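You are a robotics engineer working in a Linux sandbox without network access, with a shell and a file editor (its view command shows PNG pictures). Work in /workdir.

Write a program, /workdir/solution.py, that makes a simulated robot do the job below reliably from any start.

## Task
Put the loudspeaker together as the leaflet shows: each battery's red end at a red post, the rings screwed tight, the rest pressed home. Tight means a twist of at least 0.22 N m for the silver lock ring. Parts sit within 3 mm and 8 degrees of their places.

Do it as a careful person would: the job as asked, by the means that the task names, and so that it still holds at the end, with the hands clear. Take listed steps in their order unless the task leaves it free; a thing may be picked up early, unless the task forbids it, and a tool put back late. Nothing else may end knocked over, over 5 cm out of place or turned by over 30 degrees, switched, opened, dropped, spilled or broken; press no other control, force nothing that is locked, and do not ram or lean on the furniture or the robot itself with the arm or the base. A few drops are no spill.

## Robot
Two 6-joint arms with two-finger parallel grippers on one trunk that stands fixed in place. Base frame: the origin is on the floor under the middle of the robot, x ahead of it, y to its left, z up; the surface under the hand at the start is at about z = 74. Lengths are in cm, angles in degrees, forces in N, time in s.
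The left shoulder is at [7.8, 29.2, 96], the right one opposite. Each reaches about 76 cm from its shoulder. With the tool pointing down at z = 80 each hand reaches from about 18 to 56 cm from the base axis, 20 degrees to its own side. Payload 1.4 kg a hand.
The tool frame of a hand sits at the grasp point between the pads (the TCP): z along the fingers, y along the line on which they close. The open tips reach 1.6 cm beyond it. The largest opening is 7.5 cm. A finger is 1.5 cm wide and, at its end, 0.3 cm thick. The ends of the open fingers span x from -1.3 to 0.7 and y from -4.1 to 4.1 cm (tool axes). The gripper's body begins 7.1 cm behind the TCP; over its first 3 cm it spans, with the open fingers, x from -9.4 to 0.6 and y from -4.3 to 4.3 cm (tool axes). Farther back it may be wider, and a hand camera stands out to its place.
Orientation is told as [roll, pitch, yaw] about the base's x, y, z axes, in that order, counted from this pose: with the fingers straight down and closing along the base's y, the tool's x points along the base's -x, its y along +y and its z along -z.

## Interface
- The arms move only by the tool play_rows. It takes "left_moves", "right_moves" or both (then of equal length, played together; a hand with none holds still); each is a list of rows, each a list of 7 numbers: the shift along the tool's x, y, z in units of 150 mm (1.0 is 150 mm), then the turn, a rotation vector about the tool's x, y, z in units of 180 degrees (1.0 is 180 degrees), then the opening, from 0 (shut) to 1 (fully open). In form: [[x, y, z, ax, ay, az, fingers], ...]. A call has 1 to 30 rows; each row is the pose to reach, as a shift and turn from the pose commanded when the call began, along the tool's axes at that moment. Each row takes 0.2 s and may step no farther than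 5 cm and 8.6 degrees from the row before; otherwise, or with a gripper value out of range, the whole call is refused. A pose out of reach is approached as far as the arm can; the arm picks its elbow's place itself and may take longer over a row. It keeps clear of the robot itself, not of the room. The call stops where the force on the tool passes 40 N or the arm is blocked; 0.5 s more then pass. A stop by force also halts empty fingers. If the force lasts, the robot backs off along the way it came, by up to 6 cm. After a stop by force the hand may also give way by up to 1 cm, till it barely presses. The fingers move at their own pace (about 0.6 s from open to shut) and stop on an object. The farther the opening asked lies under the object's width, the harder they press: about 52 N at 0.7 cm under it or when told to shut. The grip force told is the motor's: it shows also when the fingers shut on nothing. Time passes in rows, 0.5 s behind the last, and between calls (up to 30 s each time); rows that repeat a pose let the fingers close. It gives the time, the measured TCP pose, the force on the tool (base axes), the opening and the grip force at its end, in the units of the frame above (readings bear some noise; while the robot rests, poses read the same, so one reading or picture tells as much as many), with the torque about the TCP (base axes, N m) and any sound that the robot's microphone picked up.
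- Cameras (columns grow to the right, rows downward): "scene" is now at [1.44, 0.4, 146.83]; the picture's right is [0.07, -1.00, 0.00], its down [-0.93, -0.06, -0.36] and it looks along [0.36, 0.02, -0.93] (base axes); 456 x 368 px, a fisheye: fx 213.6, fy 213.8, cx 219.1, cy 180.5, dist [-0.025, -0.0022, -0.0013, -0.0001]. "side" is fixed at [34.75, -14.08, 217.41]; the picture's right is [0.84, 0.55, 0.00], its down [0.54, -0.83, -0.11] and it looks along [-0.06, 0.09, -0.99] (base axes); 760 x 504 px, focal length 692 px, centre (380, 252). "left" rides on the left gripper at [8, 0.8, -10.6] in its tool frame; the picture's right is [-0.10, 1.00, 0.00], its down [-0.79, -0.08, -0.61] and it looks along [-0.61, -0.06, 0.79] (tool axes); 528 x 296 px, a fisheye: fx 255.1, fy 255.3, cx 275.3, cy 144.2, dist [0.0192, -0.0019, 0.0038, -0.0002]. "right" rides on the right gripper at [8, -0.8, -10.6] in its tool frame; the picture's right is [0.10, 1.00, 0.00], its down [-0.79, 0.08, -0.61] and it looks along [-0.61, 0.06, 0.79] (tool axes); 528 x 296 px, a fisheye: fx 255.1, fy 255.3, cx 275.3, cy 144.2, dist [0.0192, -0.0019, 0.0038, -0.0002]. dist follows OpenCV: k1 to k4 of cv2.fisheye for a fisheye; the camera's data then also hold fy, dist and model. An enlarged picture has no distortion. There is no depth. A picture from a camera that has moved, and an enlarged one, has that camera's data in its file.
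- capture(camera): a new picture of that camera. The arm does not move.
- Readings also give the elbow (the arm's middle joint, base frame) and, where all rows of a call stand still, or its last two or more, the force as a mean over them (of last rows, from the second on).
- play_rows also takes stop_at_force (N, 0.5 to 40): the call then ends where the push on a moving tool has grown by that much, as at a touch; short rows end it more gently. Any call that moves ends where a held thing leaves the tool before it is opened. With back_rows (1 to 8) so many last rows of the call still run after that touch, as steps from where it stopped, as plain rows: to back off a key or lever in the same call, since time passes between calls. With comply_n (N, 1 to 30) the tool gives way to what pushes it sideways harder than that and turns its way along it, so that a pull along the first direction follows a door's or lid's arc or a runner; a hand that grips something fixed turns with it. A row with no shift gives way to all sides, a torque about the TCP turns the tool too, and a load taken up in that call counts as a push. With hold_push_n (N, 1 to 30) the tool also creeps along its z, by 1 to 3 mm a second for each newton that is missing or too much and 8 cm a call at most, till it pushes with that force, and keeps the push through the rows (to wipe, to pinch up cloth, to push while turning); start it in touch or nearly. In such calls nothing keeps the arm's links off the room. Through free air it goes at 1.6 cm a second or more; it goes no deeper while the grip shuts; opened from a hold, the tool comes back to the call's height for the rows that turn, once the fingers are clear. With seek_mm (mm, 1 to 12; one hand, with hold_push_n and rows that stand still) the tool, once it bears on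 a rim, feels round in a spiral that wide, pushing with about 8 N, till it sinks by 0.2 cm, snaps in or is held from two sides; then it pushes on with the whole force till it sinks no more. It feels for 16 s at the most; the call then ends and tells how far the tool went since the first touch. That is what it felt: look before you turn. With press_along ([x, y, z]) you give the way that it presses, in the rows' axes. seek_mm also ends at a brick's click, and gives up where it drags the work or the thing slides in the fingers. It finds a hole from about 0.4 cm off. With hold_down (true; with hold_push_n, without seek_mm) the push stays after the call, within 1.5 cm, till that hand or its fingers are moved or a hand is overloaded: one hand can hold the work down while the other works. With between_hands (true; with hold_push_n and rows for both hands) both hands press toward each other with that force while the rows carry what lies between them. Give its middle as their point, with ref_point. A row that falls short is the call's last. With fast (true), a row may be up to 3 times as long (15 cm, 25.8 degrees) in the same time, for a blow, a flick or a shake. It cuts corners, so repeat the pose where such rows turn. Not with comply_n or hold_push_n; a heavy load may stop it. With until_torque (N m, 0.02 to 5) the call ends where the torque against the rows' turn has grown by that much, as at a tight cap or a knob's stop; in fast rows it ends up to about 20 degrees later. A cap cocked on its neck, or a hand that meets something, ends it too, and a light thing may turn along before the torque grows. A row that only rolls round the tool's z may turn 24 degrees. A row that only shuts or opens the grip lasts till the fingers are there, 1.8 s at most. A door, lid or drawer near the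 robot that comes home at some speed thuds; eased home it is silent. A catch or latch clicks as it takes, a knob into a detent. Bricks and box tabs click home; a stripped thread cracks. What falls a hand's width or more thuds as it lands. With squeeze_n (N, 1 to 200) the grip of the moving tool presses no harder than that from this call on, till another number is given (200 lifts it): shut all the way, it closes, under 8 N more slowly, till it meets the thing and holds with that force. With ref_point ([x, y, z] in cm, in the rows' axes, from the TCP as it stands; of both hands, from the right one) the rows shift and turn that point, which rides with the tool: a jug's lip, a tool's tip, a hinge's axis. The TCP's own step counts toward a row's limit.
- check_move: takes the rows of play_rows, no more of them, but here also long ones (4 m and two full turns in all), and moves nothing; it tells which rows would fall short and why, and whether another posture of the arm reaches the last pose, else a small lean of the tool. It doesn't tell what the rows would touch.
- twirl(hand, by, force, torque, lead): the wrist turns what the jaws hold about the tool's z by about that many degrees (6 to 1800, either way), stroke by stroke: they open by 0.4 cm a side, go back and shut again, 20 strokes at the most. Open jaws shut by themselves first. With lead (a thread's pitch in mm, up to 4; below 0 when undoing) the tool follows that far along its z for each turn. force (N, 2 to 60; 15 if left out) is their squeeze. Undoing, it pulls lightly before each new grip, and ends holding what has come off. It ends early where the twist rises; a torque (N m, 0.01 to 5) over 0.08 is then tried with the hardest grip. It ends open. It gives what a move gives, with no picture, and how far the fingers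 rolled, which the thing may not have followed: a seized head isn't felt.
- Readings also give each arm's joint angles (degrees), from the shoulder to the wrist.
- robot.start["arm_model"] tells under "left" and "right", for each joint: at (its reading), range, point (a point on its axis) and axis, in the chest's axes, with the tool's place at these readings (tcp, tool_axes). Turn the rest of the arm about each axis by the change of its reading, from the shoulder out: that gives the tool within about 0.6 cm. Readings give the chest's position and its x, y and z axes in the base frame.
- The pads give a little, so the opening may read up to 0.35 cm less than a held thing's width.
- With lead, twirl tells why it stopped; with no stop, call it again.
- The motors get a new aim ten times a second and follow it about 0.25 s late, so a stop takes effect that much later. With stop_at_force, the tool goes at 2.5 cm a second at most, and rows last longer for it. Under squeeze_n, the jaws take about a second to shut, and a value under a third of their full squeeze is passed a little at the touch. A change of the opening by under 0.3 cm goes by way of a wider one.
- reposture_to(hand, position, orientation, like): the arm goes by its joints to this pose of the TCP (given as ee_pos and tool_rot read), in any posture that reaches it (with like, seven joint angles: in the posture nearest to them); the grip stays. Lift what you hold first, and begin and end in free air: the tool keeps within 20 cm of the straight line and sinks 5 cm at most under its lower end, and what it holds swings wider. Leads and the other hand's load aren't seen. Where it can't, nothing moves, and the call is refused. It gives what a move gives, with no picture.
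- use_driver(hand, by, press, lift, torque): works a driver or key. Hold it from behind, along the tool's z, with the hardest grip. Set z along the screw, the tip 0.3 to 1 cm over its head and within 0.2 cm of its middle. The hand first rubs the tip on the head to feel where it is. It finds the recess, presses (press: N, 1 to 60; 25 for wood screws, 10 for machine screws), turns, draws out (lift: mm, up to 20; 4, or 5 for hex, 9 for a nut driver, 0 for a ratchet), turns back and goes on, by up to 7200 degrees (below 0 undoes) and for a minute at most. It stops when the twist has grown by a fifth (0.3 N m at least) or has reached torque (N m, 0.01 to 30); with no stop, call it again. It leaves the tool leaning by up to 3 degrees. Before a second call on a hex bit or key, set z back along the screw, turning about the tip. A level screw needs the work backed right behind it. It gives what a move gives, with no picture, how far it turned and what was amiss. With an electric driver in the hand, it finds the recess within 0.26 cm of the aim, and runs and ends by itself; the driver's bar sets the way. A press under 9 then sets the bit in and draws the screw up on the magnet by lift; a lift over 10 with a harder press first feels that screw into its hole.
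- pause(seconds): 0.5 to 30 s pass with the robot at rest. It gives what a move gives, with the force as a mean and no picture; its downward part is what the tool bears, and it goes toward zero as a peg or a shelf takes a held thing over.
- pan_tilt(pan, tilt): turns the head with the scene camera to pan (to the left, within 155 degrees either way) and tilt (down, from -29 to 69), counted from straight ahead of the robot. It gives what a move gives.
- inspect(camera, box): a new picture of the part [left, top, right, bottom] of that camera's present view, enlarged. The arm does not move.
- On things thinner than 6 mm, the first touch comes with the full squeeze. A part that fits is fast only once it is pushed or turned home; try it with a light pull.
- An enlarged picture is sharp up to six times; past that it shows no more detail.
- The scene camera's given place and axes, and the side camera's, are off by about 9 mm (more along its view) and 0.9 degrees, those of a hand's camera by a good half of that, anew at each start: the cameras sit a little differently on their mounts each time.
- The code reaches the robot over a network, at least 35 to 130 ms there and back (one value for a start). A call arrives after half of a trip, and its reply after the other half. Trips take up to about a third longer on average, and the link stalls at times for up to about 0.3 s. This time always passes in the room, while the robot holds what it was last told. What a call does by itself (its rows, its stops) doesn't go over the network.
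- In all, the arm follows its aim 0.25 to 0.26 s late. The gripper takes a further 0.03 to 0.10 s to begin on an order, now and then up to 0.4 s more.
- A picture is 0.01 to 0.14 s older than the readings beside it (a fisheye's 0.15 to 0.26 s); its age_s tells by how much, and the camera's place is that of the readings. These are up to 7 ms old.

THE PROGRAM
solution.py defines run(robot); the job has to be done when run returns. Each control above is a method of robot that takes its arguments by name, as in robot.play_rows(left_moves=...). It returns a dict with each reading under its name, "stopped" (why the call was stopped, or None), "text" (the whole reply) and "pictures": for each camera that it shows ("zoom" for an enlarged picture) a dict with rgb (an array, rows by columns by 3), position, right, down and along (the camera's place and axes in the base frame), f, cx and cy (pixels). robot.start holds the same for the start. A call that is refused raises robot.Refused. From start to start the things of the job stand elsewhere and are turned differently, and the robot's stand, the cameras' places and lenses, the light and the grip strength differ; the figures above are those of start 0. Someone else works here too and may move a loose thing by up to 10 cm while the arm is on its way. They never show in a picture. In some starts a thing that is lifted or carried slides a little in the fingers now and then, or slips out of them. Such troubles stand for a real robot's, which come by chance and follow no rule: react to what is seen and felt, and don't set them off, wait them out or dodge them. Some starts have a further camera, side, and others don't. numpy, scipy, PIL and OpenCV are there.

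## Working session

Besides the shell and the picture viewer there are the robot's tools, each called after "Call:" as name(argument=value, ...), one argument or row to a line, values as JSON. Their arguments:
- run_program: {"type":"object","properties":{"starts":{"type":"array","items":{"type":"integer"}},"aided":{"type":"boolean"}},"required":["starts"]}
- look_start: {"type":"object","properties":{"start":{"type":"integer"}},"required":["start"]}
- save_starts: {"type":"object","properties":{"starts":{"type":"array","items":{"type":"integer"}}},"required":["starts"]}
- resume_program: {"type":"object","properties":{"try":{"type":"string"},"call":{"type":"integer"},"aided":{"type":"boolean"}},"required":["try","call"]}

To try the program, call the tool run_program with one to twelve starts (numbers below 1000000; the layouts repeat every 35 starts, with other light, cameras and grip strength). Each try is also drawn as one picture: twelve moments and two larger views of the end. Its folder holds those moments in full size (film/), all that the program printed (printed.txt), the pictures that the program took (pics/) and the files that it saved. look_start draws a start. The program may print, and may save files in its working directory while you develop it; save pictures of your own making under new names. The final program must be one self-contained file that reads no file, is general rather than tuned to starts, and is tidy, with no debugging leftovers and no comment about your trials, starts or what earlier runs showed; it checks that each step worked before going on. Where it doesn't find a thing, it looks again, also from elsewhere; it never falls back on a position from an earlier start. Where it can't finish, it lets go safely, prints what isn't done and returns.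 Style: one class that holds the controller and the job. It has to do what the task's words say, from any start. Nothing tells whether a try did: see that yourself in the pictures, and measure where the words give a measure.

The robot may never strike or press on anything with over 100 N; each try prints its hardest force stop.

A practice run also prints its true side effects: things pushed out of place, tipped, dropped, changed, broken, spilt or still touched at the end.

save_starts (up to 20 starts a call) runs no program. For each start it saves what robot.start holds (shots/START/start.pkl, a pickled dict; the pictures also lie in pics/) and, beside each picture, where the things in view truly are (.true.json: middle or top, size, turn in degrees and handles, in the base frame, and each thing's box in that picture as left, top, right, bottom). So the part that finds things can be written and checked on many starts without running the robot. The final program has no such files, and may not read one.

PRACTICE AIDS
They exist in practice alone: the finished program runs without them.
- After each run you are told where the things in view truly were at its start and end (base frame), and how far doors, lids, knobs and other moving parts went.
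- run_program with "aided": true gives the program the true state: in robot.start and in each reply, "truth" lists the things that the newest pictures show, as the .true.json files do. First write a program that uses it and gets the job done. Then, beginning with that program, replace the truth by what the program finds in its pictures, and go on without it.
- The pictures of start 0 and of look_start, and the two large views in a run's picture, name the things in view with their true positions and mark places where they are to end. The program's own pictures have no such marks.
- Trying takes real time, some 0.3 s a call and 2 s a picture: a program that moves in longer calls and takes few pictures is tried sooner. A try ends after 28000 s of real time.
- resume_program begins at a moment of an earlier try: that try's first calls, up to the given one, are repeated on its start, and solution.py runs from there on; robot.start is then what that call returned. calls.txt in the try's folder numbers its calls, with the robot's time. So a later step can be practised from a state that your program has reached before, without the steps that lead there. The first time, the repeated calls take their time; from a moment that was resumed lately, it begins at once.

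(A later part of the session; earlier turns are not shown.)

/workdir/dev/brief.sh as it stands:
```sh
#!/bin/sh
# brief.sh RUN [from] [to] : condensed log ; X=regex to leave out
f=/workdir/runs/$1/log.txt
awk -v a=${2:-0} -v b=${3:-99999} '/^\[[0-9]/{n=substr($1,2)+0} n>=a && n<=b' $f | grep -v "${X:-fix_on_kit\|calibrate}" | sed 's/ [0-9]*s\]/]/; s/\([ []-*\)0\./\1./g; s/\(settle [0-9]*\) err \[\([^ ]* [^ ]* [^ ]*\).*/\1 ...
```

```bash
cd /workdir; cat src/50_controller.py
```

```text
# ---------------------------------------------------------------- the controller and the job

ROW_UNITS = np.repeat([15, np.pi], 3)


class Setback(Exception):
    """A step did not work out; the job looks again and tries anew."""


class Misplaced(Setback):
    """A part has just been seen out of its seat."""


class Stopped(Setback):
    """The robot ended a move before its end."""


TROUBLES = Setback, ValueError  # the latter comes from a fit or a plan that has nothing to work on


def read_pose(reply, hand):
    pose = shift(reply[hand + '_ee_pos'])
    pose[:3, :3] = Rotation.from_euler('xyz', reply[hand + '_tool_rot'], degrees=True).as_matrix()
    return pose @ TOOL_DOWN


def new_arm(hand, start):
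    pose, lens = read_pose(start, hand), start['pictures'][hand]
    return Record(name=hand, lens=lens, mount=inverse(pose) @ view_of(lens).pose, gains=np.ones(3, np.float32),
                  command=pose, unchecked=np.inf, joints=read_joints(start, hand), told=start[hand + '_joint angles'],
                  way=np.ones(6, int), extra_lead=np.zeros((2, 6)),
                  errors=np.zeros(len(ERROR_SPREAD)), doubt=np.diag(ERROR_SPREAD ** 2),
                  opening=7.5, width=7.5, held=None, parked=False, mishaps=[])


def lead_of(arm, joints, way):
    """How far the command has to be ahead of joints that move in these directions."""
    return way * friction(joints) + arm.extra_lead[(way + 1) // 2, range(6)]


def learn_lead(arm, goal, moved):
    """Corrects the leads of the joints that moved by what they fell short of a goal."""
    arm.extra_lead[(arm.way + 1) // 2, range(6)] += moved * LEARNING * (goal - arm.joints).clip(-0.6, 0.6)
    arm.extra_lead = arm.extra_lead.clip(-1, 1)


def idle_aim(arm):
    """The command under which no joint strains against its friction."""
    return arm.joints + arm.extra_lead.mean(0)


def new_thing(kind, pose, spread=None):
    """A thing on the bench: loose with the covariance of its pose, or else seated.  `grip` is its pose in a hand."""
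    return Record(kind=kind, pose=pose, spread=spread, seated=spread is None, grip=None, width=0.0)


class Assembler:
    def __init__(self, robot):
        self.robot = robot
        self.arms = [new_arm(hand, robot.start) for hand in SIDES]
        self.ground = np.full(MAP_SIZE, MAT, np.float32)
        self.maps = relief(self.ground, [])
        self.head = self.case = None
        self.things, self.steps, self.doubted, self.twists = [], [], [], []
        self.handled, self.fastened, self.touched, self.clock = set(), False, False, 0.0

    # ------------------------------------------------------------ moving

    def note(self, reply):
        """Takes in the readings of a reply.  A snap tells that the part at hand is fast, a pop that it is loose again."""
        for arm in self.arms:
            joints = read_joints(reply, arm.name)
            travel, arm.joints = np.abs(joints - arm.joints).sum(), joints
            keep = np.ones(len(ERROR_SPREAD))
            keep[REMAINDER] = np.exp(-(travel / 50) ** 2 - 0.02 * min(travel, 1))
            arm.errors *= keep
            arm.doubt = arm.doubt * np.outer(keep, keep) + np.diag((1 - keep ** 2) * ERROR_SPREAD ** 2)
            arm.width, arm.told = reply[arm.name + '_width'], reply[arm.name + '_joint angles']
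            if reply['stopped']:
                arm.command, arm.unchecked = read_pose(reply, arm.name), np.inf
        heard, self.clock = str(reply.get('heard') or ''), reply['t']
        if 'snap' in heard or 'pop' in heard:
            self.fastened = heard.rfind('snap') > heard.rfind('pop')
        return reply

    def send(self, arm, commands, openings=None, **options):
        """Plays commanded poses, dividing long steps.  Tells whether they all ran."""
        steps, last = [], arm.command
        for pose, opening in zip(commands, openings or [arm.opening] * len(commands)):
            distance, degrees = apart(last, pose)
            count = int(max(distance / 4.8, degrees / 8.2)) + 1
            steps += [(between(last, pose, (k + 1) / count), opening) for k in range(count)]
            last = pose
        while steps:
            rows = []
            while steps and len(rows) < 30:
                row = untwist(inverse(arm.command) @ steps[0][0]) / ROW_UNITS
                if rows and (length(row[3:]) > 0.9 or length(row[3:] - rows[-1][3:6]) > 8.5 / 180):
                    break
                last, arm.opening = steps.pop(0)
                rows.append([*row.tolist(), min(max(float(arm.opening) / 7.5, 0.0), 1.0)])
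            try:
                reply = self.robot.play_rows(**{arm.name + '_moves': rows}, **options)
            except self.robot.Refused:
                return False
            arm.command, arm.unchecked = last, arm.unchecked + 1
            self.note(reply)
            if reply['stopped'] or 'out of reach' in reply['text']:
                arm.command, arm.unchecked = read_pose(reply, arm.name), np.inf
                return False
        return True

    def aim(self, arm, aims, openings=None, **options):
        """Commands joint angles, one set a row, short of the joints' stops and of the robot's platform."""
        commands = forward(arm.name, np.clip(aims, *JOINT_STOPS))
        commands[:, 0, 3] += (0.25 - body_clearances(arm.name, commands)[0]).clip(0, 2)
        if not self.send(arm, commands, openings, **options):
            raise Stopped('the arm was stopped')

    def drive(self, arm, path, rest=2, free=True, openings=None):
        """Takes the joints through readings, leading each by its friction, which it learns in free air."""
        aim, at, run = idle_aim(arm), arm.joints, np.zeros(6)
        aims = []
        for goal in path:
            moving = np.abs(goal - at) > 0.03
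            way = np.where(moving, np.sign(goal - at), arm.way).astype(int)
            run = run * (way == arm.way) + moving * np.abs(goal - at)
            arm.way, at = way, np.where(moving, goal, at)
            aim = np.where(moving, at + lead_of(arm, at, way), aim)
            aims.append(aim)
        arm.parked = False
        self.aim(arm, aims + aims[-1:] * rest, openings and openings + openings[-1:] * rest)
        if free:
            learn_lead(arm, at, run > 0.8 * RUN_UP)

    def follow(self, arm, path, rest=2, free=True, openings=None):
        """Takes the true tool through poses."""
        self.drive(arm, [read_joints_for(arm, pose) for pose in path], rest, free, openings)

    def line(self, arm, goal, speed):
        """Poses from the tool's present one straight to `goal`, at so many cm a second."""
        start = true_tool(arm)
        distance, degrees = apart(start, goal)
        count = int(max(distance, degrees / 4) / (0.2 * speed)) + 1
        return [between(start, goal, (k + 1) / count) for k in range(count)]

    def stroke(self, arm, step):
        """Turns some joints by small angles.  They back off first, since a joint at rest sticks."""
        moving, goal = step != 0, arm.joints + step
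        effects = joint_effects(arm, true_tool(arm)[:3, 3])
        arm.way = np.where(moving & (np.abs(effects[2]) > 0.03), -np.sign(effects[2]), arm.way).astype(int)
        aim = np.where(moving, goal + lead_of(arm, goal, arm.way), idle_aim(arm))
        back = aim - moving * arm.way * (1.3 * (2 * friction(goal) + RUN_UP) + (step * arm.way).clip(0) / 2)
        self.aim(arm, [back, aim, aim])
        learn_lead(arm, goal, moving)

    def settle(self, arm, goal, across, upward, degrees=1.5, point=(0, 0, 1.5), tries=6):
        """Brings a point of the tool to rest at its place in `goal`, within the given tolerances.

        Sideways the aim is the arc on which the shoulder alone would lower the point.
        """
        if apart(true_tool(arm), goal)[0] > 0.9 or apart(true_tool(arm), goal)[1] > 3.5:
            self.follow(arm, self.line(arm, goal, 3.0))
        for attempt in range(tries + 1):
            tool = true_tool(arm)
            effects = joint_effects(arm, apply(tool, point))
            scale = np.diag(1 / np.r_[across, across, upward, np.radians(np.broadcast_to(degrees, 3))])
            scale[:2, 2] = -effects[:2, 1] / effects[2, 1] / across
            miss, effects = scale @ motion_between(point, tool, goal), scale @ effects
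            worst = max(length(miss[:2]), abs(miss[2]), length(miss[3:]))
            if worst < 1 + attempt / 10 or attempt == tries:
                return attempt
            self.stroke(arm, fewest_joints(effects, miss))

    def lower(self, arm, depth):
        """Lets the tool down by the shoulder alone, so that the other joints keep their aim."""
        step = -np.eye(6)[1] * depth / joint_effects(arm, true_tool(arm)[:3, 3])[2, 1]
        self.drive(arm, [arm.joints + step * share for share in (0.4, 0.7, 1)], rest=1, free=False)

    def bear(self, arm, goal, point, force, depth=0.0, sways=((0, 0, 0),) * 3):
        """Pushes a point of the tool down its line in `goal`: by `depth`, and by winding up the soft joints.

        Each sway is a row with a sideways force and a torque about the vertical added.  A hard push is
        partly unwound at its end, lest the arm count as blocked.
        Gives the height of the point over its place in `goal`.
        """
        height = (apply(true_tool(arm), point) - apply(goal, point))[2]
        pose = shift(0, 0, height - depth) @ goal
        step, effects = read_joints_for(arm, pose) - arm.joints, joint_effects(arm, apply(pose, point))
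        back, forth = (lead_of(arm, arm.joints, np.full(6, way)) for way in (-1, 1))
        pushes = np.array([step + wind_up(effects, (x, y, -force), torque) for x, y, torque in sways])
        pushes += (forth - back) / 2 * np.tanh(2 * pushes / friction(arm.joints))
        share = min(1.0, MOST_WOUND / (np.degrees(length(effects[3:] @ pushes[-1])) + 1e-6))
        if share < 1:
            pushes = np.vstack([pushes, np.outer((1, 1, share, share), pushes[-1])])
        aims = idle_aim(arm) + pushes
        self.aim(arm, [(solve_joints(arm.name, arm.command) + aims[0]) / 2, *aims[1:]])
        return (apply(true_tool(arm), point) - apply(goal, point))[2] + GIVE * force * share

    def ease(self, arm, force=0.0):
        """Takes the push off the tool where it stands, all but `force`."""
        aim = idle_aim(arm) + wind_up(joint_effects(arm, true_tool(arm)[:3, 3]), -force * Z)
        command = forward(arm.name, aim.clip(*JOINT_STOPS))
        self.send(arm, [between(arm.command, command, share) for share in (0.35, 0.7, 1, 1)])

    def raised(self, arm, pose, lift):
        """A pose so much higher, drawn in toward the shoulder as far as the arm needs for that."""
        inward = unit((pose[:3, 3] - [6, 30 * SIDES[arm.name], 0]) * [-1, -1, 0])
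        for pull in np.arange(0, 15, 0.5):
            higher = shift(lift * Z + pull * inward) @ pose
            if true_joints_for(arm, higher)[2] - max(arm.errors[2], 0) > JOINT_LOW[2] + 4:
                break
        return higher

    def travel(self, arm, goal, opening=None):
        """Takes the hand, and what it holds, over everything in the way to a pose.

        The jaws go to a new opening only once the hand has risen clear.
        """
        self.renew_command(arm)
        start, end = true_joints(arm), true_joints_for(arm, goal)
        shares = np.linspace(0, 1, int(np.abs(end - start).max() / 4.5) + 2)
        poses = shift(arm.errors[BASE]) @ forward(arm.name, start + np.outer(shares, end - start))
        points = np.vstack(hand_points(arm, 0.0, round(max(arm.width, opening or 0), 0)))
        if arm.held:
            points = np.vstack([points, apply(arm.held.grip, shape_of(arm.held.kind).specks)])
        needed = poses[:, 2, 3] - gaps(self.maps[-1], poses, points)
        needed = ndimage.maximum_filter1d(needed, 3)
        needed = np.minimum(np.maximum.accumulate(needed), np.maximum.accumulate(needed[::-1])[::-1])
        path = [self.raised(arm, pose, max(0, height - pose[2, 3])) for pose, height in zip(poses, needed)]
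        rise = self.line(arm, path[0], 10) + path[:1] if needed[0] > poses[0, 2, 3] + 0.3 else []
        count = int(apart(path[-1], goal)[0] / 1.5) + 1
        sink = [between(path[-1], goal, k / count) for k in range(count + 1)]
        arm.extra_lead *= np.exp(-np.abs(end - start).sum() / 150)
        onward = path[1:] + sink
        openings = [arm.opening] * len(rise) + [arm.opening if opening is None else opening] * len(onward)
        self.follow(arm, rise + onward, openings=openings)

    def renew_command(self, arm):
        """Sets the commanded pose outright after a stop or many calls, since rows only add to it."""
        if arm.unchecked > 12:
            angles = Rotation.from_matrix((arm.command @ TOOL_DOWN)[:3, :3]).as_euler('xyz', degrees=True)
            try:
                reply = self.robot.reposture_to(hand=arm.name, position=arm.command[:3, 3].tolist(),
                                                orientation=angles.tolist(), like=list(arm.told))
            except self.robot.Refused:
                return
            arm.unchecked = 0
            self.note(reply)

    def set_jaws(self, arm, *openings, **options):
        for _ in range(3):
            if self.send(arm, [arm.command] * (len(openings) + 1), [*openings, openings[-1]], **options):
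                return

    def park(self, arm):
        if not arm.parked:
            side = SIDES[arm.name]
            self.travel(arm, shift(23, 42 * side, 97) @ tool_attitude(30 * side, 0))
            arm.parked = True

    def engage(self, arm):
        """Clears the table of the other arm."""
        for other in self.arms:
            if other is not arm:
                self.park(other)

    def withdraw(self, arm, distance):
        """Takes the hand straight away from what it touched."""
        tool = true_tool(arm)
        goal = self.raised(arm, shift(distance * way_out(tool)) @ tool, 0)
        self.follow(arm, self.line(arm, goal, 4.0), rest=1)

    def remap(self, without=None):
        """Makes the height maps anew.  Round a thing that is left out, the ground counts as no lower than its foot."""
        ground = self.ground.copy()
        if without and without.grip is None and not without.seated:
            row, column = map(int, cells_of(middle_of(without)))
            near = ground[max(row - 40, 0):row + 40, max(column - 40, 0):column + 40]
            np.maximum(near, min(apply(without.pose, shape_of(without.kind).points)[:, 2].min(), MAT), near)
        self.maps = relief(ground, [t for t in self.things if t is not without and t.grip is None])

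    # ------------------------------------------------------------ looking with the hands

    def hand_view(self, arm, point, radius, subject=None):
        """An enlarged picture round a point, in the tool's frame.

        The gripper and the platform are masked, and so is whatever stands before the thing that is its subject.
        """
        local = apply(inverse(true_tool(arm) @ arm.mount), point)
        box = zoom_box(arm.lens, local, np.arctan(radius / length(local)), 88)
        view = seen_from(view_of(self.robot.inspect(camera=arm.name, box=box)['pictures']['zoom']), arm.mount)
        view.image *= arm.gains
        screens = [thing for thing in self.things if subject and thing is not subject and thing.grip is None]
        depth = length(local) - (0.8 * shape_of(subject.kind).radius if subject else 0)
        view.usable -= covered(seen_from(view, true_tool(arm) @ arm.mount), screens, depth)
        mask_convex(view, gripper_pieces(arm.width), 3)
        return view

    def calibrate_mount(self, arm, opening):
        """Finds where the camera sits on the hand from the outline of the fingers."""
        self.set_jaws(arm, opening)
        view = self.hand_view(arm, true_tool(arm)[:3, 3], 4.8)
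        view.usable[:] = 1
        edges = finger_edges(arm.width)
        guesses = [shift(unit(arm.mount[:3, 3]) * d) for d in np.arange(-2, 2.1, 0.5)]
        fits = [fit_pose(view, lambda eye: edges, guess, covariance(0.6, 0.5), 0.2, prior=np.eye(4))
                for guess in search_pose(view, lambda eye: edges, guesses, (0, 0, 0), 4, 1.5, 0.05)[:3]]
        fit = max(fits, key=lambda fit: fit.merit)
        if fit.support > 0.75:
            arm.mount = inverse(fit.pose) @ arm.mount
        return fit.support > 0.75

    def hand_spread(self, arm, point):
        effects = error_effects(arm, point)
        return effects @ arm.doubt @ effects.T + covariance(0.03, 0.1)

    def absorb(self, arm, fit, expected, pivot, spread):
        """Shares what a fit differs from the expected pose between the arm's errors and the thing's pose."""
        point = apply(expected, pivot)
        effects, total = error_effects(arm, point), self.hand_spread(arm, point) + spread
        relative = inverse(true_tool(arm)) @ fit.pose
        gain = arm.doubt @ effects.T
        arm.errors = arm.errors - gain @ np.linalg.solve(total, motion_between(pivot, expected, fit.pose))
        arm.doubt = arm.doubt - gain @ fit.information @ np.linalg.inv(np.eye(6) + total @ fit.information) @ gain.T
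        if not spread.any():
            arm.errors[REMAINDER] += motion_between((0, 0, 0), true_tool(arm), expected @ inverse(relative))
        return true_tool(arm) @ relative

    def fix_on_kit(self, arm, view, point):
        """Corrects the hand's pose by where the picture shows the case and what is seated in it."""
        view = seen_from(view, view.pose)
        if arm.held:
            mask_convex(view, [apply(arm.held.grip, shape_of(arm.held.kind).specks)], 4)
        view.pose = true_tool(arm) @ arm.mount
        eye, into = view.pose[:3, 3], inverse(self.case.pose)
        bodies, screens = ([(shape_of(t.kind), into @ t.pose) for t in self.things
                            if t.grip is None and t.seated == seated] for seated in (True, False))
        edges_at, pivot = edge_source(bodies, screens), apply(into, point)
        spread = self.hand_spread(arm, point)
        doubt = np.sqrt(np.trace(spread[:3, :3]))
        fit = fit_pose(view, edges_at, self.case.pose, spread, min(0.1 + doubt, 0.4), pivot)
        if fit.support < 0.78 or doubt > 0.5:
            guesses = [shift(point + unit(eye - point) * d) @ turn(eye - point, a) @ shift(-point) @ self.case.pose
                       for a in np.array([0, -1, 1, -2, 2]) * min(2 * doubt, 3) for d in np.array([0, -1, 1]) * min(doubt, 1.2)]
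            starts = search_pose(view, edges_at, guesses, pivot, 13, min(1 + 2 * doubt, 5), 0.15)[:3]
            fit = max(fit, best_fit(view, edges_at, [fit.pose, *starts], spread, 0.3, pivot, self.case.pose),
                      key=lambda fit: fit.merit)
        if fit.support < 0.58:
            return False
        self.absorb(arm, fit, self.case.pose, pivot, np.zeros((6, 6)))
        return True

    def locate_hand(self, arm, view, point):
        if not self.fix_on_kit(arm, view, point):
            raise Setback('the case is not recognised')

    def calibrate(self, arm):
        """Learns an arm's errors from a few looks at the case."""
        if not any(self.calibrate_mount(arm, opening) for opening in (4.0, 2.5, 5.5)):
            print(f'The {arm.name} fingers are not recognised; trusting the place given for the camera.')
        middle, side = self.case.pose[:3, 3], SIDES[arm.name]
        for ahead, aside, yaw, tilt in (-6, 3, 10, 35), (-9, 12, -30, 15), (-7, 8, -70, 30):
            self.travel(arm, self.raised(arm, shift(middle + [ahead, aside * side, 12]) @ tool_attitude(yaw * side, tilt), 0))
            view = self.hand_view(arm, middle, 13)
            if self.fix_on_kit(arm, view, middle):
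                arm.gains = arm.gains * balance(seen_from(view, true_tool(arm) @ arm.mount), self.case.pose) ** 0.7
        self.park(arm)

    def fit_in_hand(self, arm, view, search):
        thing, shape = arm.held, shape_of(arm.held.kind)
        edges_at = part_edges(thing.kind, true_tool(arm) @ thing.grip, self.seated(), AIR)
        pivot, spread = apply(inverse(thing.grip), Z), covariance((0.15, 0.08, 0.15), (2, 4, 3))
        fit = fit_pose(view, edges_at, thing.grip, spread, 0.15, pivot)
        if search and fit.support < 0.75:
            guesses = [thing.grip] + [shift(Z) @ turn(axis, degrees) @ shift(-Z) @ thing.grip
                                      for axis, steps in ((Y, (8, 16, 26, 38)), (Z, (8, 16, 26)), (X, (10, 20)))
                                      for step in steps for degrees in (-step, step)]
            starts = search_pose(view, edges_at, guesses, pivot, min(shape.radius, 7), 1.0, 0.06)[:3]
            fit = best_fit(view, edges_at, [fit.pose, *starts], spread * 4, 0.15, pivot, thing.grip, 0.75)
        return fit

    def fix_in_hand(self, arm):
        """Measures how the held part sits in the fingers."""
        thing, shape = arm.held, shape_of(arm.held.kind)
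        if arm.width < thing.width - 0.6:
            raise Setback(f'the {thing.kind} is not in the hand')
        view = self.hand_view(arm, apply(true_tool(arm) @ thing.grip, shape.middle), shape.radius + 0.6, thing)
        fit = self.fit_in_hand(arm, view, True)
        if hardly_seen(thing.kind, fit):
            return
        if fit.support < 0.42:
            raise Setback(f'the {thing.kind} does not sit in the fingers as it should')
        thing.grip = fit.pose

    def fix_on_thing(self, arm, thing, anew=False, least=0.42):
        """Measures where a loose part lies before the hand; `anew` also tries the other ways it might lie."""
        kind, shape, point = thing.kind, shape_of(thing.kind), middle_of(thing)
        doubt = min(np.sqrt(np.trace((self.hand_spread(arm, point) + thing.spread)[:3, :3])), 1.2)
        view = self.hand_view(arm, point, shape.radius + 1 + 2 * doubt, thing)
        view.pose = true_tool(arm) @ arm.mount
        others, sight, heights = self.seated(), unit(point - view.pose[:3, 3]), self.resting_heights()

        def refined(starts, prior, spread):
            total = self.hand_spread(arm, point) + spread
            fit = best_fit(view, part_edges(kind, starts[0], others), starts, total, 0.2, shape.middle, prior, 0.75)
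            fit.merit, fit.prior, fit.spread = fit.merit - oddness(kind, fit.pose), prior, spread
            return judged(view, kind, fit)

        def rival(fit, poses, count, margin, spread=None):
            """The fit, or a clearly better one from other attitudes."""
            for pose in likely_poses(view, kind, poses, 1 + 2 * doubt, others, count):
                prior = grounded(kind, shift(point - apply(pose, shape.middle)) @ pose, heights)
                other = refined([pose], prior, lying_spread(kind, prior, heights, 0.6) if spread is None else spread)
                fit = other if other.merit > fit.merit + margin else fit
            return fit

        def turned(fit):
            return refined([turned_over(kind, fit.pose)], turned_over(kind, fit.prior), fit.spread + covariance(0.1, 3))

        starts, glimpse = [thing.pose], not anew and hidden_share(thing, others, view.pose[:3, 3]) > 0.5
        if anew or (doubt > 0.3 and not glimpse):
            poses = [shift(sight * doubt * step) @ thing.pose for step in (0, -0.6, 0.6, -1.3, 1.3)]
            starts += likely_poses(view, kind, poses, 1 + 2 * doubt, others, 1)
        fit = refined(starts, thing.pose, thing.spread)
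        if fit.merit < (0.85 if anew else 0.45) and not glimpse:
            centre = apply(fit.pose, shape.middle) if fit.merit > 0.4 else point
            fit = rival(fit, [shift(centre) @ pose for pose in resting_poses(kind)], 3, 0.03 if anew else 0.1)
            uneven = may_lean(kind, fit.prior, heights)
            if fit.merit < (0.85 if uneven else 0.45):
                poses = leanings(kind, fit.pose, min(18, 60 / shape.radius))
                fit = rival(fit, poses, 2, 0.03 if uneven else 0.12, covariance(0.6, 12))
        if kind == 'bumper':
            fit = turned(fit) if bumper_reversed(view, fit.pose) else fit
        elif anew and len(PARTS[kind].rests) > 2:
            other = turned(fit)
            if evidence(view, kind, other.pose, others) > evidence(view, kind, fit.pose, others) + 0.2 + 0.02 * fit.length:
                fit = other
        if hardly_seen(kind, fit) or (glimpse and fit.support < 0.55):
            if anew:
                raise Setback(f'the {kind} is hidden from the hand')
            return
        if (fit.merit if anew else fit.support) < least:
            self.doubted.append((kind, point))
            raise Setback(f'the {kind} is not where it was')
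        thing.pose = self.absorb(arm, fit, fit.prior, shape.middle, fit.spread)
        thing.spread = np.linalg.inv(np.linalg.inv(fit.spread) + fit.information) + covariance((0.05, 0.05, 0.03), 0.5)
```

```bash
cd /workdir; W=220 sh dev/brief.sh 023_start25 825 912
```

```text
[829] settle 1 .06 -.02 .02
[830]  !! heard: snap
[834] measure_seated #236 sup .91 m .91/4 bumper [.06 .03 1.14] snapped True T-
[834] ===== STEP 15 bumper real 2901 cpu 141
[834] choose right cost 21.0 w 5.8 final from [-24. 23.6 -.3] tilt 92 pick lean -38 roll -0 yaw 179 place lean 54 roll 0 yaw 90 cpu 0
[838] fix_on_thing #237 sup .97 m .93/2 bumper change [.36 -.29 -.37 .35 .53 .42] tilt 92 T-
[840] fix_on_thing #238 sup .92 m .86/1 bumper change [-.02 -.02 -.07 .29 -.31 .13] tilt 92 T-
[841] settle 0 .05 .03 .07
[842]  !! right hand out of reach, approached as far as the arm can: row 3 (row 3: the arm would meet the robot's body; short by .7 cm and 1.0 degrees)
[842] settle X
[842] pick X
[842] PRINT Setback: the arm was stopped.
[846] renew_command right after inf moved [.06 -1.78 .48 .27 .02 .01]
[852] search_bench missing [] 
[852] survey bumper [array([-24. , 23.6, -.3])] cpu 5
[852] choose right cost 24.9 w 5.8 final from [-24. 23.6 -.3] tilt 92 pick lean -38 roll -0 yaw 179 place lean 54 roll 0 yaw 90 cpu 3
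[855] fix_on_thing #239 sup .94 m .91/2 bumper change [.27 -.26 -.3 .41 -.01 .35] tilt 91 T-
[857] fix_on_thing #240 sup .96 m .90/1 bumper change [.02 . -.04 .05 .12 .28] tilt 92 T-
[858] settle 1 -.11 -.16 -.03
[859]  !! right hand out of reach, approached as far as the arm can: row 2 (row 2: the arm would meet the robot's body; short by .3 cm and .0 degrees)
[859] settle X
[859] pick X
[859] PRINT Setback: the arm was stopped.
[863] renew_command right after inf moved [.07 -1.49 .07 .17 . .01]
[869] search_bench missing [] 
[869] survey bumper [array([-24. , 23.6, -.3])] cpu 5
[869] choose right cost 29.3 w 5.8 final from [-24. 23.6 -.3] tilt 92 pick lean -38 roll -0 yaw 179 place lean 54 roll 0 yaw 90 cpu 12
[872] fix_on_thing #241 sup .97 m .94/2 bumper change [.28 -.25 -.29 .45 .37 .46] tilt 92 T-
[874] fix_on_thing #242 sup .95 m .90/1 bumper change [-.03 . -.07 .12 .01 .13] tilt 92 T-
[874] settle 0 -.17 -.21 -.14
[875]  !! right hand out of reach, approached as far as the arm can: row 2 (row 2: the arm would meet the robot's body; short by .6 cm and .0 degrees)
[875] settle X
[875] pick X
[875] PRINT Setback: the arm was stopped.
[879] renew_command right after inf moved [.02 -.78 -.15 .55 .1 -.09]
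[885] search_bench missing [] 
[885] survey bumper [array([-24. , 23.6, -.2])] cpu 4
[885] choose right cost 33.0 w 5.8 final from [-24. 23.6 -.2] tilt 92 pick lean -38 roll -0 yaw 179 place lean 54 roll 0 yaw 90 cpu 11
[888] fix_on_thing #243 sup .95 m .92/2 bumper change [.27 -.21 -.25 .49 .17 .39] tilt 92 T-
[890] fix_on_thing #244 sup .94 m .89/1 bumper change [-.03 -.04 -.02 .08 .13 .27] tilt 92 T-
[891] settle 1 -. -.16 -.05
[892]  !! right hand out of reach, approached as far as the arm can: row 2 (row 2: the arm would meet the robot's body; short by .7 cm and .0 degrees)
[892] settle X
[892] pick X
[892] PRINT Setback: the arm was stopped.
[896] renew_command right after inf moved [-.07 -.67 -1.75 1.24 .1 .09]
[902] search_bench missing [] 
[902] survey bumper [array([-24. , 23.5, -.2])] cpu 4
[902] choose left cost 33.3 w 5.8 STOPOVER from [-24. 23.5 -.2] tilt 92 pick lean 14 roll 0 yaw -1 place lean 12 roll 0 yaw -30 cpu 10
[904] fix_on_thing #245 sup .75 m .75/31 bumper change [-. .09 -.01 .18 .17 .42] tilt 92 T-
[906] fix_on_thing #246 sup .87 m .81/1 bumper change [-.08 -.07 .12 -.09 -.27 -.04] tilt 92 T-
[907] settle 1 .09 .04 .1
[908] settle 0 . -.04 -.02
[912] fix_in_hand #247 sup .92 m .92/1 bumper w 5.7 change [.01 -.01 -. -.01 3.01 .03]
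[912] pick left cost 33.7 w 5.8 STOPOVER from [-24. 23.5 -.3] tilt 92 pick lean 14 roll 0 yaw -1 place lean 12 roll 0 yaw -30
```

```bash
cd /workdir; W=170 X='calibrate\|settle' sh dev/brief.sh 023_start26 680 800 | head -70
```

```text
[680] fix_on_thing #211 sup .54 m .52/7 knob change [-.08 -.26 .03 .25 -.01 .39] tilt 0 T-
[686] fix_in_hand #212 sup .62 m .62/11 knob w 1.68 change [-.02 .02 -.07 .09 .97 -.37]
[686] pick right cost 4.4 w 1.76 final from [10.6 -18. -.3] tilt 0 pick lean 24 roll 0 yaw 9 place lean 24 roll 0 yaw -0
[689] fix_on_kit #213 sup .82 m .82/1 right jump [-. -.07 .02 -.02 -.03 .17]
[689] observe #214 sup .74 m .74/1 OFF [-.24 .18 2.5 .07 .19 .56] T-
[692] fix_on_kit #215 sup .82 m .80/1 right jump [.02 .07 -.04 -.03 -.05 .18]
[692] observe #216 sup .80 m .80/1 OFF [.23 .17 1.72 -.2 -.5 -.34] T-
[697] fix_on_kit #217 sup .82 m .79/1 right jump [-.02 -.07 -.07 .07 .07 -.25]
[697] observe #218 sup .82 m .81/1 OFF [.17 .06 1.77 -.49 -.49 -.23] T-
[699] fix_on_kit #219 sup .82 m .81/1 right jump [.04 -.02 -.01 -.06 -.01 .06]
[699] observe #220 sup .81 m .81/1 OFF [.22 .12 1.79 -.32 -.55 -.51] T-
[701] bear 0N h 1.00 off [.18 -.06] F [6. 4. 3.]
[702] bear 2N h .95 off [.13 -.02] F [1. 1. 5.]
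[703] bear 1N SWAY h .97 off [.15 .12] F [-2. -1. 1.]
[705] fix_on_kit #221 sup .81 m .81/1 right jump [. . .02 .04 .05 -.04]
[705] observe #222 sup .79 m .79/1 OFF [.16 .2 1.05 .18 -.57 -.24] T-
[714] fix_on_kit #223 sup .82 m .81/1 right jump [-.03 .06 -.03 -.09 -.06 .07]
[714] observe #224 sup .80 m .80/1 OFF [-.02 -.04 1.61 -.32 -.59 .41] T-
[716] bear 0N h .96 off [.13 .09] F [-4. -2. 1.]
[717] bear 2N h .92 off [.04 .04] F [-7. -4. 4.]
[718] bear 1N SWAY h 1.00 off [.35 .25] F [. -1. 3.]
[720] fix_on_kit #225 sup .81 m .81/1 right jump [-.01 -.02 .03 .03 . -.05]
[720] observe #226 sup .79 m .79/1 OFF [.37 .32 1.05 .25 -.74 -.21] T-
[724] fix_on_kit #227 sup .82 m .80/1 right jump [.08 .03 -. .06 -.11 -.]
[724] observe #228 sup .78 m .77/1 OFF [.45 .18 1.87 -.29 -.73 -.41] T-
[728] fix_on_kit #229 sup .82 m .80/1 right jump [-.05 .05 -. -.06 -.03 .18]
[728] observe #230 sup .78 m .78/1 OFF [.29 .21 1.83 -.14 -.33 -.26] T-
[730] bear 0N h 1.05 off [.13 .07] F [6. 5. 2.]
[731] bear 2N h .95 off [.11 .09] F [2. 3. 6.]
[732] bear 1N SWAY h 1.00 off [.27 .32] F [-2. -. 3.]
[734] fix_on_kit #231 sup .82 m .81/1 right jump [-.06 . -. .05 .09 -.06]
[734] observe #232 sup .80 m .79/1 OFF [.36 .42 1.05 .77 -.52 -.49] T-
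[740] fix_on_kit #233 sup .81 m .81/1 right jump [.01 -. .04 -.11 -.11 .03]
[740] observe #234 sup .77 m .77/1 OFF [.13 .14 2.1 -.1 .26 -.41] T-
[742] bear 0N h 1.13 off [.15 .03] F [7. 6. 1.]
[743] bear 2N h 1.02 off [.08 .06] F [2. 1. 6.]
[744] bear 2N h 1.00 off [.1 .1] F [4. 2. 7.]
[745] bear 1N SWAY h 1.07 off [.42 .41] F [2. 1. 3.]
[747] fix_on_kit #235 sup .81 m .79/1 right jump [.02 -.06 -.08 .1 .15 -.07]
[747] observe #236 sup .81 m .81/1 OFF [.32 .42 1.05 1.18 -.99 -.65] T-
[753] fix_on_kit #237 sup .82 m .81/1 right jump [-.02 .01 -.01 -.11 -.05 .02]
[753] observe #238 sup .78 m .78/1 OFF [.18 .22 1.94 .46 -.55 -.08] T-
[755] bear 0N h .97 off [.18 .1] F [7. 3. 4.]
[756] bear 2N h .92 off [.21 .11] F [4. 2. 7.]
[757] bear 1N SWAY h 1.01 off [.16 .72] F [-. -. 3.]
[759] fix_on_kit #239 sup .81 m .80/1 right jump [.03 -. .01 .1 .01 -.05]
[759] observe #240 sup .79 m .79/1 OFF [.17 .9 1.07 2.03 -.38 -.08] T-
[767] fix_on_kit #241 sup .82 m .81/1 right jump [-.07 .07 .01 -.12 -.06 .06]
[767] observe #242 sup .82 m .81/1 OFF [.18 .1 1.88 -.38 -.67 .18] T-
[770] fix_on_kit #243 sup .82 m .81/1 right jump [.02 -.05 . -.04 .01 .01]
[770] observe #244 sup .80 m .80/1 OFF [.25 .03 1.91 -.55 -.86 -.26] T-
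[772] bear 0N h 1.02 off [.19 .04] F [6. 5. 3.]
[773] bear 2N h .94 off [.2 .08] F [2. 3. 7.]
[774] bear 1N SWAY h 1.01 off [.42 .16] F [. 1. 2.]
[776] fix_on_kit #245 sup .82 m .80/1 right jump [-.04 .08 -.03 .04 .02 .04]
[776] observe #246 sup .80 m .80/1 OFF [.46 .14 1.06 .49 -.99 -.4] T-
[778] PRINT Setback: the knob does not go in.
[783] bear 0N h 1.11 off [-.01 -.1] F [-1. . 3.]
[784] bear 0N h .60 off [-.02 -.09] F [-1. . 3.]
[785] bear 0N h .11 off [.04 -.07] F [. . 4.]
[786] bear 0N h -.01 off [.02 -.06] F [-3. -1. 7.]
[787] bear 0N h -.04 off [.09 -.13] F [-4. -1. 9.]
[788] bear 2N h .01 off [.04 -.07] F [-3. -3. 13.]
[793] fix_on_thing #247 sup .78 m .78/26 knob change [.16 .07 -.16 .2 -.43 .27] tilt 0 T-
[793] put_down done at [-18.2 -16.3 -.] tilt 0 lean 25 roll 0 yaw 80
[799] search_bench missing [] 
[799] survey knob [array([-18.1, -16.7, .8])] cpu 2
[799] choose right cost 3.6 w 1.76 final from [-18.1 -16.7 .8] tilt 1 pick lean 17 roll -1 yaw 100 place lean 18 roll 0 yaw 80 cpu 0
```

```bash
cd /workdir; W=170 X='calibrate\|settle' sh dev/brief.sh 023_start28 85 240 | head -80
```

```text
[90] fix_on_kit #21 sup .66 m .64/11 right jump [-.05 -.08 -.01 .02 -.26 .14]
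[90] observe #22 sup .77 m .76/1 OFF [.16 .09 2.05 2.18 .86 .04] T-
[97] fix_on_kit #23 sup .74 m .65/11 right jump [.44 .19 -.08 .06 -.12 .04]
[97] observe #24 sup .78 m .78/1 OFF [.73 .2 1.83 1.79 .42 .07] T-
[101] fix_on_kit #25 sup .73 m .63/11 right jump [-.14 -.17 -.36 -.01 -. -.11]
[101] observe #26 sup .79 m .79/1 OFF [.24 .02 2.33 1.64 1.24 .23] T-
[108] fix_on_kit #27 sup .63 m .61/11 right jump [.13 -.07 .07 -.11 .02 -.11]
[108] observe #28 sup .82 m .82/1 OFF [-.07 -.21 1.49 1.72 .62 .18] T-
[112] fix_on_kit #29 sup .71 m .69/11 right jump [-.03 .08 -. -.01 .03 .01]
[112] observe #30 sup .80 m .80/1 OFF [.16 .15 2.01 2.73 .11 .3] T-
[114] bear 0N h 1.54 off [.02 .26] F [-11. -8. 1.]
[115] bear 2N h 1.53 off [.04 .18] F [-9. -7. 3.]
[116] bear 1N SWAY h .86 off [-.06 .09] F [-4. -4. .]
[118] fix_on_kit #31 sup .58 m .55/11 right FAILED jump [. . . . . .]
[118] observe #32 sup .82 m .81/1 X
[118] PRINT Setback: the case is not recognised.
[125] bear 0N h .62 off [-.27 .1] F [-6. 5. 1.]
[126] bear 0N h .51 off [.01 -.] F [-3. 2. 3.]
[127] bear 0N h .47 off [.14 -.14] F [-1. 1. 2.]
[128] bear 2N h .14 off [-.13 .03] F [1. -1. 4.]
[129] bear 2N h .11 off [-.16 -.02] F [-5. 4. 6.]
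[134] fix_on_thing #33 sup .81 m .80/11 battery change [-.18 -.13 -.05 -.12 -2.24 .04] tilt 92 T-
[134] put_down done at [-9.7 -43.2 -.2] tilt 90 lean 5 roll 9 yaw -60
[139] search_bench missing [] 
[139] survey battery [array([-20.3, 11.4, .9]), array([-11.7, -40. , -.2])] cpu 4
[139] choose right cost 13.8 w 1.8 final from [-11.7 -40. -.2] tilt 91 pick lean 25 roll -0 yaw -61 place lean 24 roll -10 yaw 89 cpu 1
[142] fix_on_thing #34 sup .81 m .79/11 battery change [-.45 .01 .24 -.12 -.51 -.41] tilt 91 T-
[144] fix_on_thing #35 sup .82 m .74/1 battery change [.04 -.02 -.02 .12 .27 -.08] tilt 91 T-
[151] fix_in_hand #36 sup .87 m .86/1 battery w 1.67 change [-.16 . -.03 .29 -.02 .71]
[151] pick right cost 13.9 w 1.8 final from [-11.6 -40.2 -.2] tilt 91 pick lean 25 roll -0 yaw -60 place lean 24 roll -10 yaw 89
[155] fix_in_hand #37 sup .75 m .74/11 battery w 1.67 change [.14 -. -.18 .09 .27 -.55]
[155] fix_on_kit #38 sup .81 m .77/5 right jump [.28 -.39 -.06 -.06 .45 -.37]
[155] observe #39 sup .80 m .80/1 OFF [.03 -.74 2.3 -.92 1.08 -.36] T-
[162] fix_on_kit #40 sup .81 m .79/1 right jump [.09 -.06 -.02 .01 .07 -.04]
[162] observe #41 sup .79 m .79/1 OFF [.06 -.09 1.96 1.44 .17 .21] T-
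[169] fix_on_kit #42 sup .80 m .77/1 right jump [-.08 .14 .04 .04 .03 .2]
[169] observe #43 sup .76 m .76/1 OFF [.1 .23 2.05 2.9 -.13 -.27] T-
[176] fix_on_kit #44 sup .78 m .73/11 right jump [.15 .16 .1 .08 -.11 .09]
[176] observe #45 sup .79 m .79/1 OFF [-.16 -.02 1.61 2.12 .49 .05] T-
[178] bear 0N h 1.41 off [.26 .06] F [-12. -6. .]
[179] bear 0N h 1.42 off [.31 .07] F [-12. -6. -.]
[180] bear 2N h .94 off [.01 .12] F [2. . 4.]
[181] bear 2N h .87 off [.1 .03] F [6. 2. 4.]
[182] bear 1N SWAY h .85 off [.07 .16] F [-2. -2. 2.]
[184] fix_on_kit #46 sup .77 m .69/11 right jump [-.12 -.3 -.24 -.17 .24 -.21]
[184] observe #47 sup .81 m .81/1 OFF [.05 -.16 .69 .27 -.07 -.33] T-
[187] fix_on_kit #48 sup .32 m .29/5 right FAILED jump [. . . . . .]
[187] measure_seated X
[187] PRINT Setback: the case is not recognised.
[193] press_plan left 3.2 lean 35 roll 0 yaw -30
[193] press_plan right 2.7 lean 30 roll 0 yaw 10
[195] fix_on_kit #49 sup .57 m .51/11 right FAILED jump [. . . . . .]
[195] measure_seated X
[195] PRINT Setback: the case is not recognised.
[199] choose left cost 16.8 w 1.8 final from [.1 6.5 2.] tilt 90 pick lean 35 roll 10 yaw -91 place lean 35 roll 10 yaw -91 cpu 1
[201] fix_on_thing #50 sup .94 m .90/2 battery change [.17 .46 -.26 -.26 -1.03 1.82] tilt 89 T-
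[203] fix_on_thing #51 sup .89 m .87/2 battery change [-.16 -.11 .19 -.94 -.3 .94] tilt 89 T-
[215] fix_in_hand #52 sup .70 m .70/11 battery w 1.69 change [-.07 .02 -.05 .43 -.03 -.24]
[215] pick left cost 17.8 w 1.8 final from [.3 6.6 2.1] tilt 89 pick lean 36 roll 12 yaw -92 place lean 35 roll 10 yaw -91
[218] fix_on_kit #53 sup .57 m .53/11 left FAILED jump [. . . . . .]
[218] observe #54 sup .86 m .86/1 X
[218] PRINT Setback: the case is not recognised.
[223] bear 0N h .47 off [-.05 .03] F [-1. -2. 2.]
[224] bear 0N h .03 off [-.07 .01] F [1. -1. 2.]
[225] bear 0N h -.19 off [-.05 .01] F [-2. -2. 5.]
[226] bear 0N h -.21 off [-.04 -.03] F [-2. -. 6.]
[227] bear 2N h -.18 off [-.04 .03] F [-. -. 9.]
[232] fix_on_thing #55 sup .89 m .87/11 battery change [-.1 -.67 .53 -.09 -.57 -.83] tilt 90 T-
[232] put_down done at [-23. 42.3 -.2] tilt 90 lean 36 roll -9 yaw -60
[233] renew_command left after 14 moved [.21 -.02 -.2 .56 .03 -.21]
[238] search_bench missing [] 
[238] survey battery [array([-20.3, 11.4, .9]), array([-21.4, 38.6, -.2])] cpu 4
[238] choose left cost 16.4 w 1.8 final from [-21.4 38.6 -.2] tilt 91 pick lean 17 roll -0 yaw -59 place lean 17 roll 20 yaw -91 cpu 1
[240] fix_on_thing #56 sup .81 m .78/11 battery change [.14 .09 .08 .25 -1.59 .75] tilt 89 T-
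```

```bash
cd /workdir; ls runs/023_start26 | head -20; ls runs/023_start26/pics | wc -l; grep -n "knob" runs/023_start26/log.txt | grep "fix_on_thing\|choose\|survey\|PRINT\|put_down" | cut -c1-170; grep -i "knob" runs/023_start26/*.txt | grep -v log.txt | head
```

```text
calls.txt
f001.jpg
f002.jpg
f003.jpg
f004.jpg
f005.jpg
f006.jpg
f007.jpg
f008.jpg
f009.jpg
f010.jpg
f011.jpg
f012.jpg
f013.jpg
f014.jpg
f015.jpg
f016.jpg
f017.jpg
f018.jpg
f019.jpg
534
440:[678 1110s] fix_on_thing #210 sup 0.73 m 0.72/38 knob change [0.11 0.17 0.04 0.09 -0.54 0.27] tilt 0 T-
441:[680 1113s] fix_on_thing #211 sup 0.54 m 0.52/7 knob change [-0.08 -0.26 0.03 0.25 -0.01 0.39] tilt 0 T-
509:[778 1248s] PRINT Setback: the knob does not go in.
517:[793 1270s] fix_on_thing #247 sup 0.78 m 0.78/26 knob change [0.16 0.07 -0.16 0.2 -0.43 0.27] tilt 0 T-
520:[799 1276s] survey knob [array([-18.1, -16.7, 0.8])] cpu 2
522:[801 1284s] fix_on_thing #248 sup 0.75 m 0.75/27 knob change [-0.14 0.01 -0.01 -0.53 -0.44 0.44] tilt 0 T-
523:[803 1287s] fix_on_thing #249 sup 0.62 m 0.62/7 knob change [0.08 -0.02 -0.01 0.28 -0.24 0.01] tilt 0 T-
588:[897 1422s] PRINT Setback: the knob does not go in.
596:[913 1445s] fix_on_thing #281 sup 0.79 m 0.79/26 knob change [0.15 0.06 -0.17 -0.04 -0.68 -0.54] tilt 1 T-
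599:[918 1450s] survey knob [array([-18.1, -16.3, 0.8])] cpu 2
601:[921 1458s] fix_on_thing #282 sup 0.73 m 0.73/32 knob change [-0.17 0.02 0.01 -0.39 -0.46 -0.63] tilt 0 T-
602:[923 1461s] fix_on_thing #283 sup 0.59 m 0.58/7 knob change [0.14 -0.04 -0.02 0.25 0.02 -0.17] tilt 1 T-
666:[1025 1609s] PRINT Setback: the knob does not go in.
674:[1040 1631s] fix_on_thing #315 sup 0.77 m 0.77/26 knob change [0.14 0.03 -0.18 0.28 -0.38 -0.62] tilt 1 T-
677:[1046 1637s] survey knob [array([-18.1, -16.6, 0.7])] cpu 2
679:[1048 1645s] fix_on_thing #316 sup 0.75 m 0.75/32 knob change [-0.1 0.05 0.07 -28.74 177.21 8.47] tilt 180 T-
682:[1051 1685s] fix_on_thing #317 sup 0.60 m 0.60/38 knob change [-0.62 -0.01 0. 0.99 -3.07 0.85] tilt 177 T-
683:[1053 1690s] fix_on_thing #318 sup 0.75 m 0.61/23 knob change [-0.24 -0.17 -0.33 1.17 1.86 -1.52] tilt 180 T-
696:[1077 1724s] fix_on_thing #320 sup 0.85 m 0.85/27 knob change [-0.37 0.25 -0.01 1.47 0.52 -3.5] tilt 90 T-
699:[1081 1734s] fix_on_thing #321 sup 0.78 m 0.78/21 knob change [0.26 0.32 -0.02 -0.35 0.25 -0.11] tilt 90 T-
700:[1083 1736s] fix_on_thing #322 sup 0.83 m 0.76/1 knob change [0.03 -0.02 0.01 0.02 -0.18 -0.2] tilt 90 T-
```

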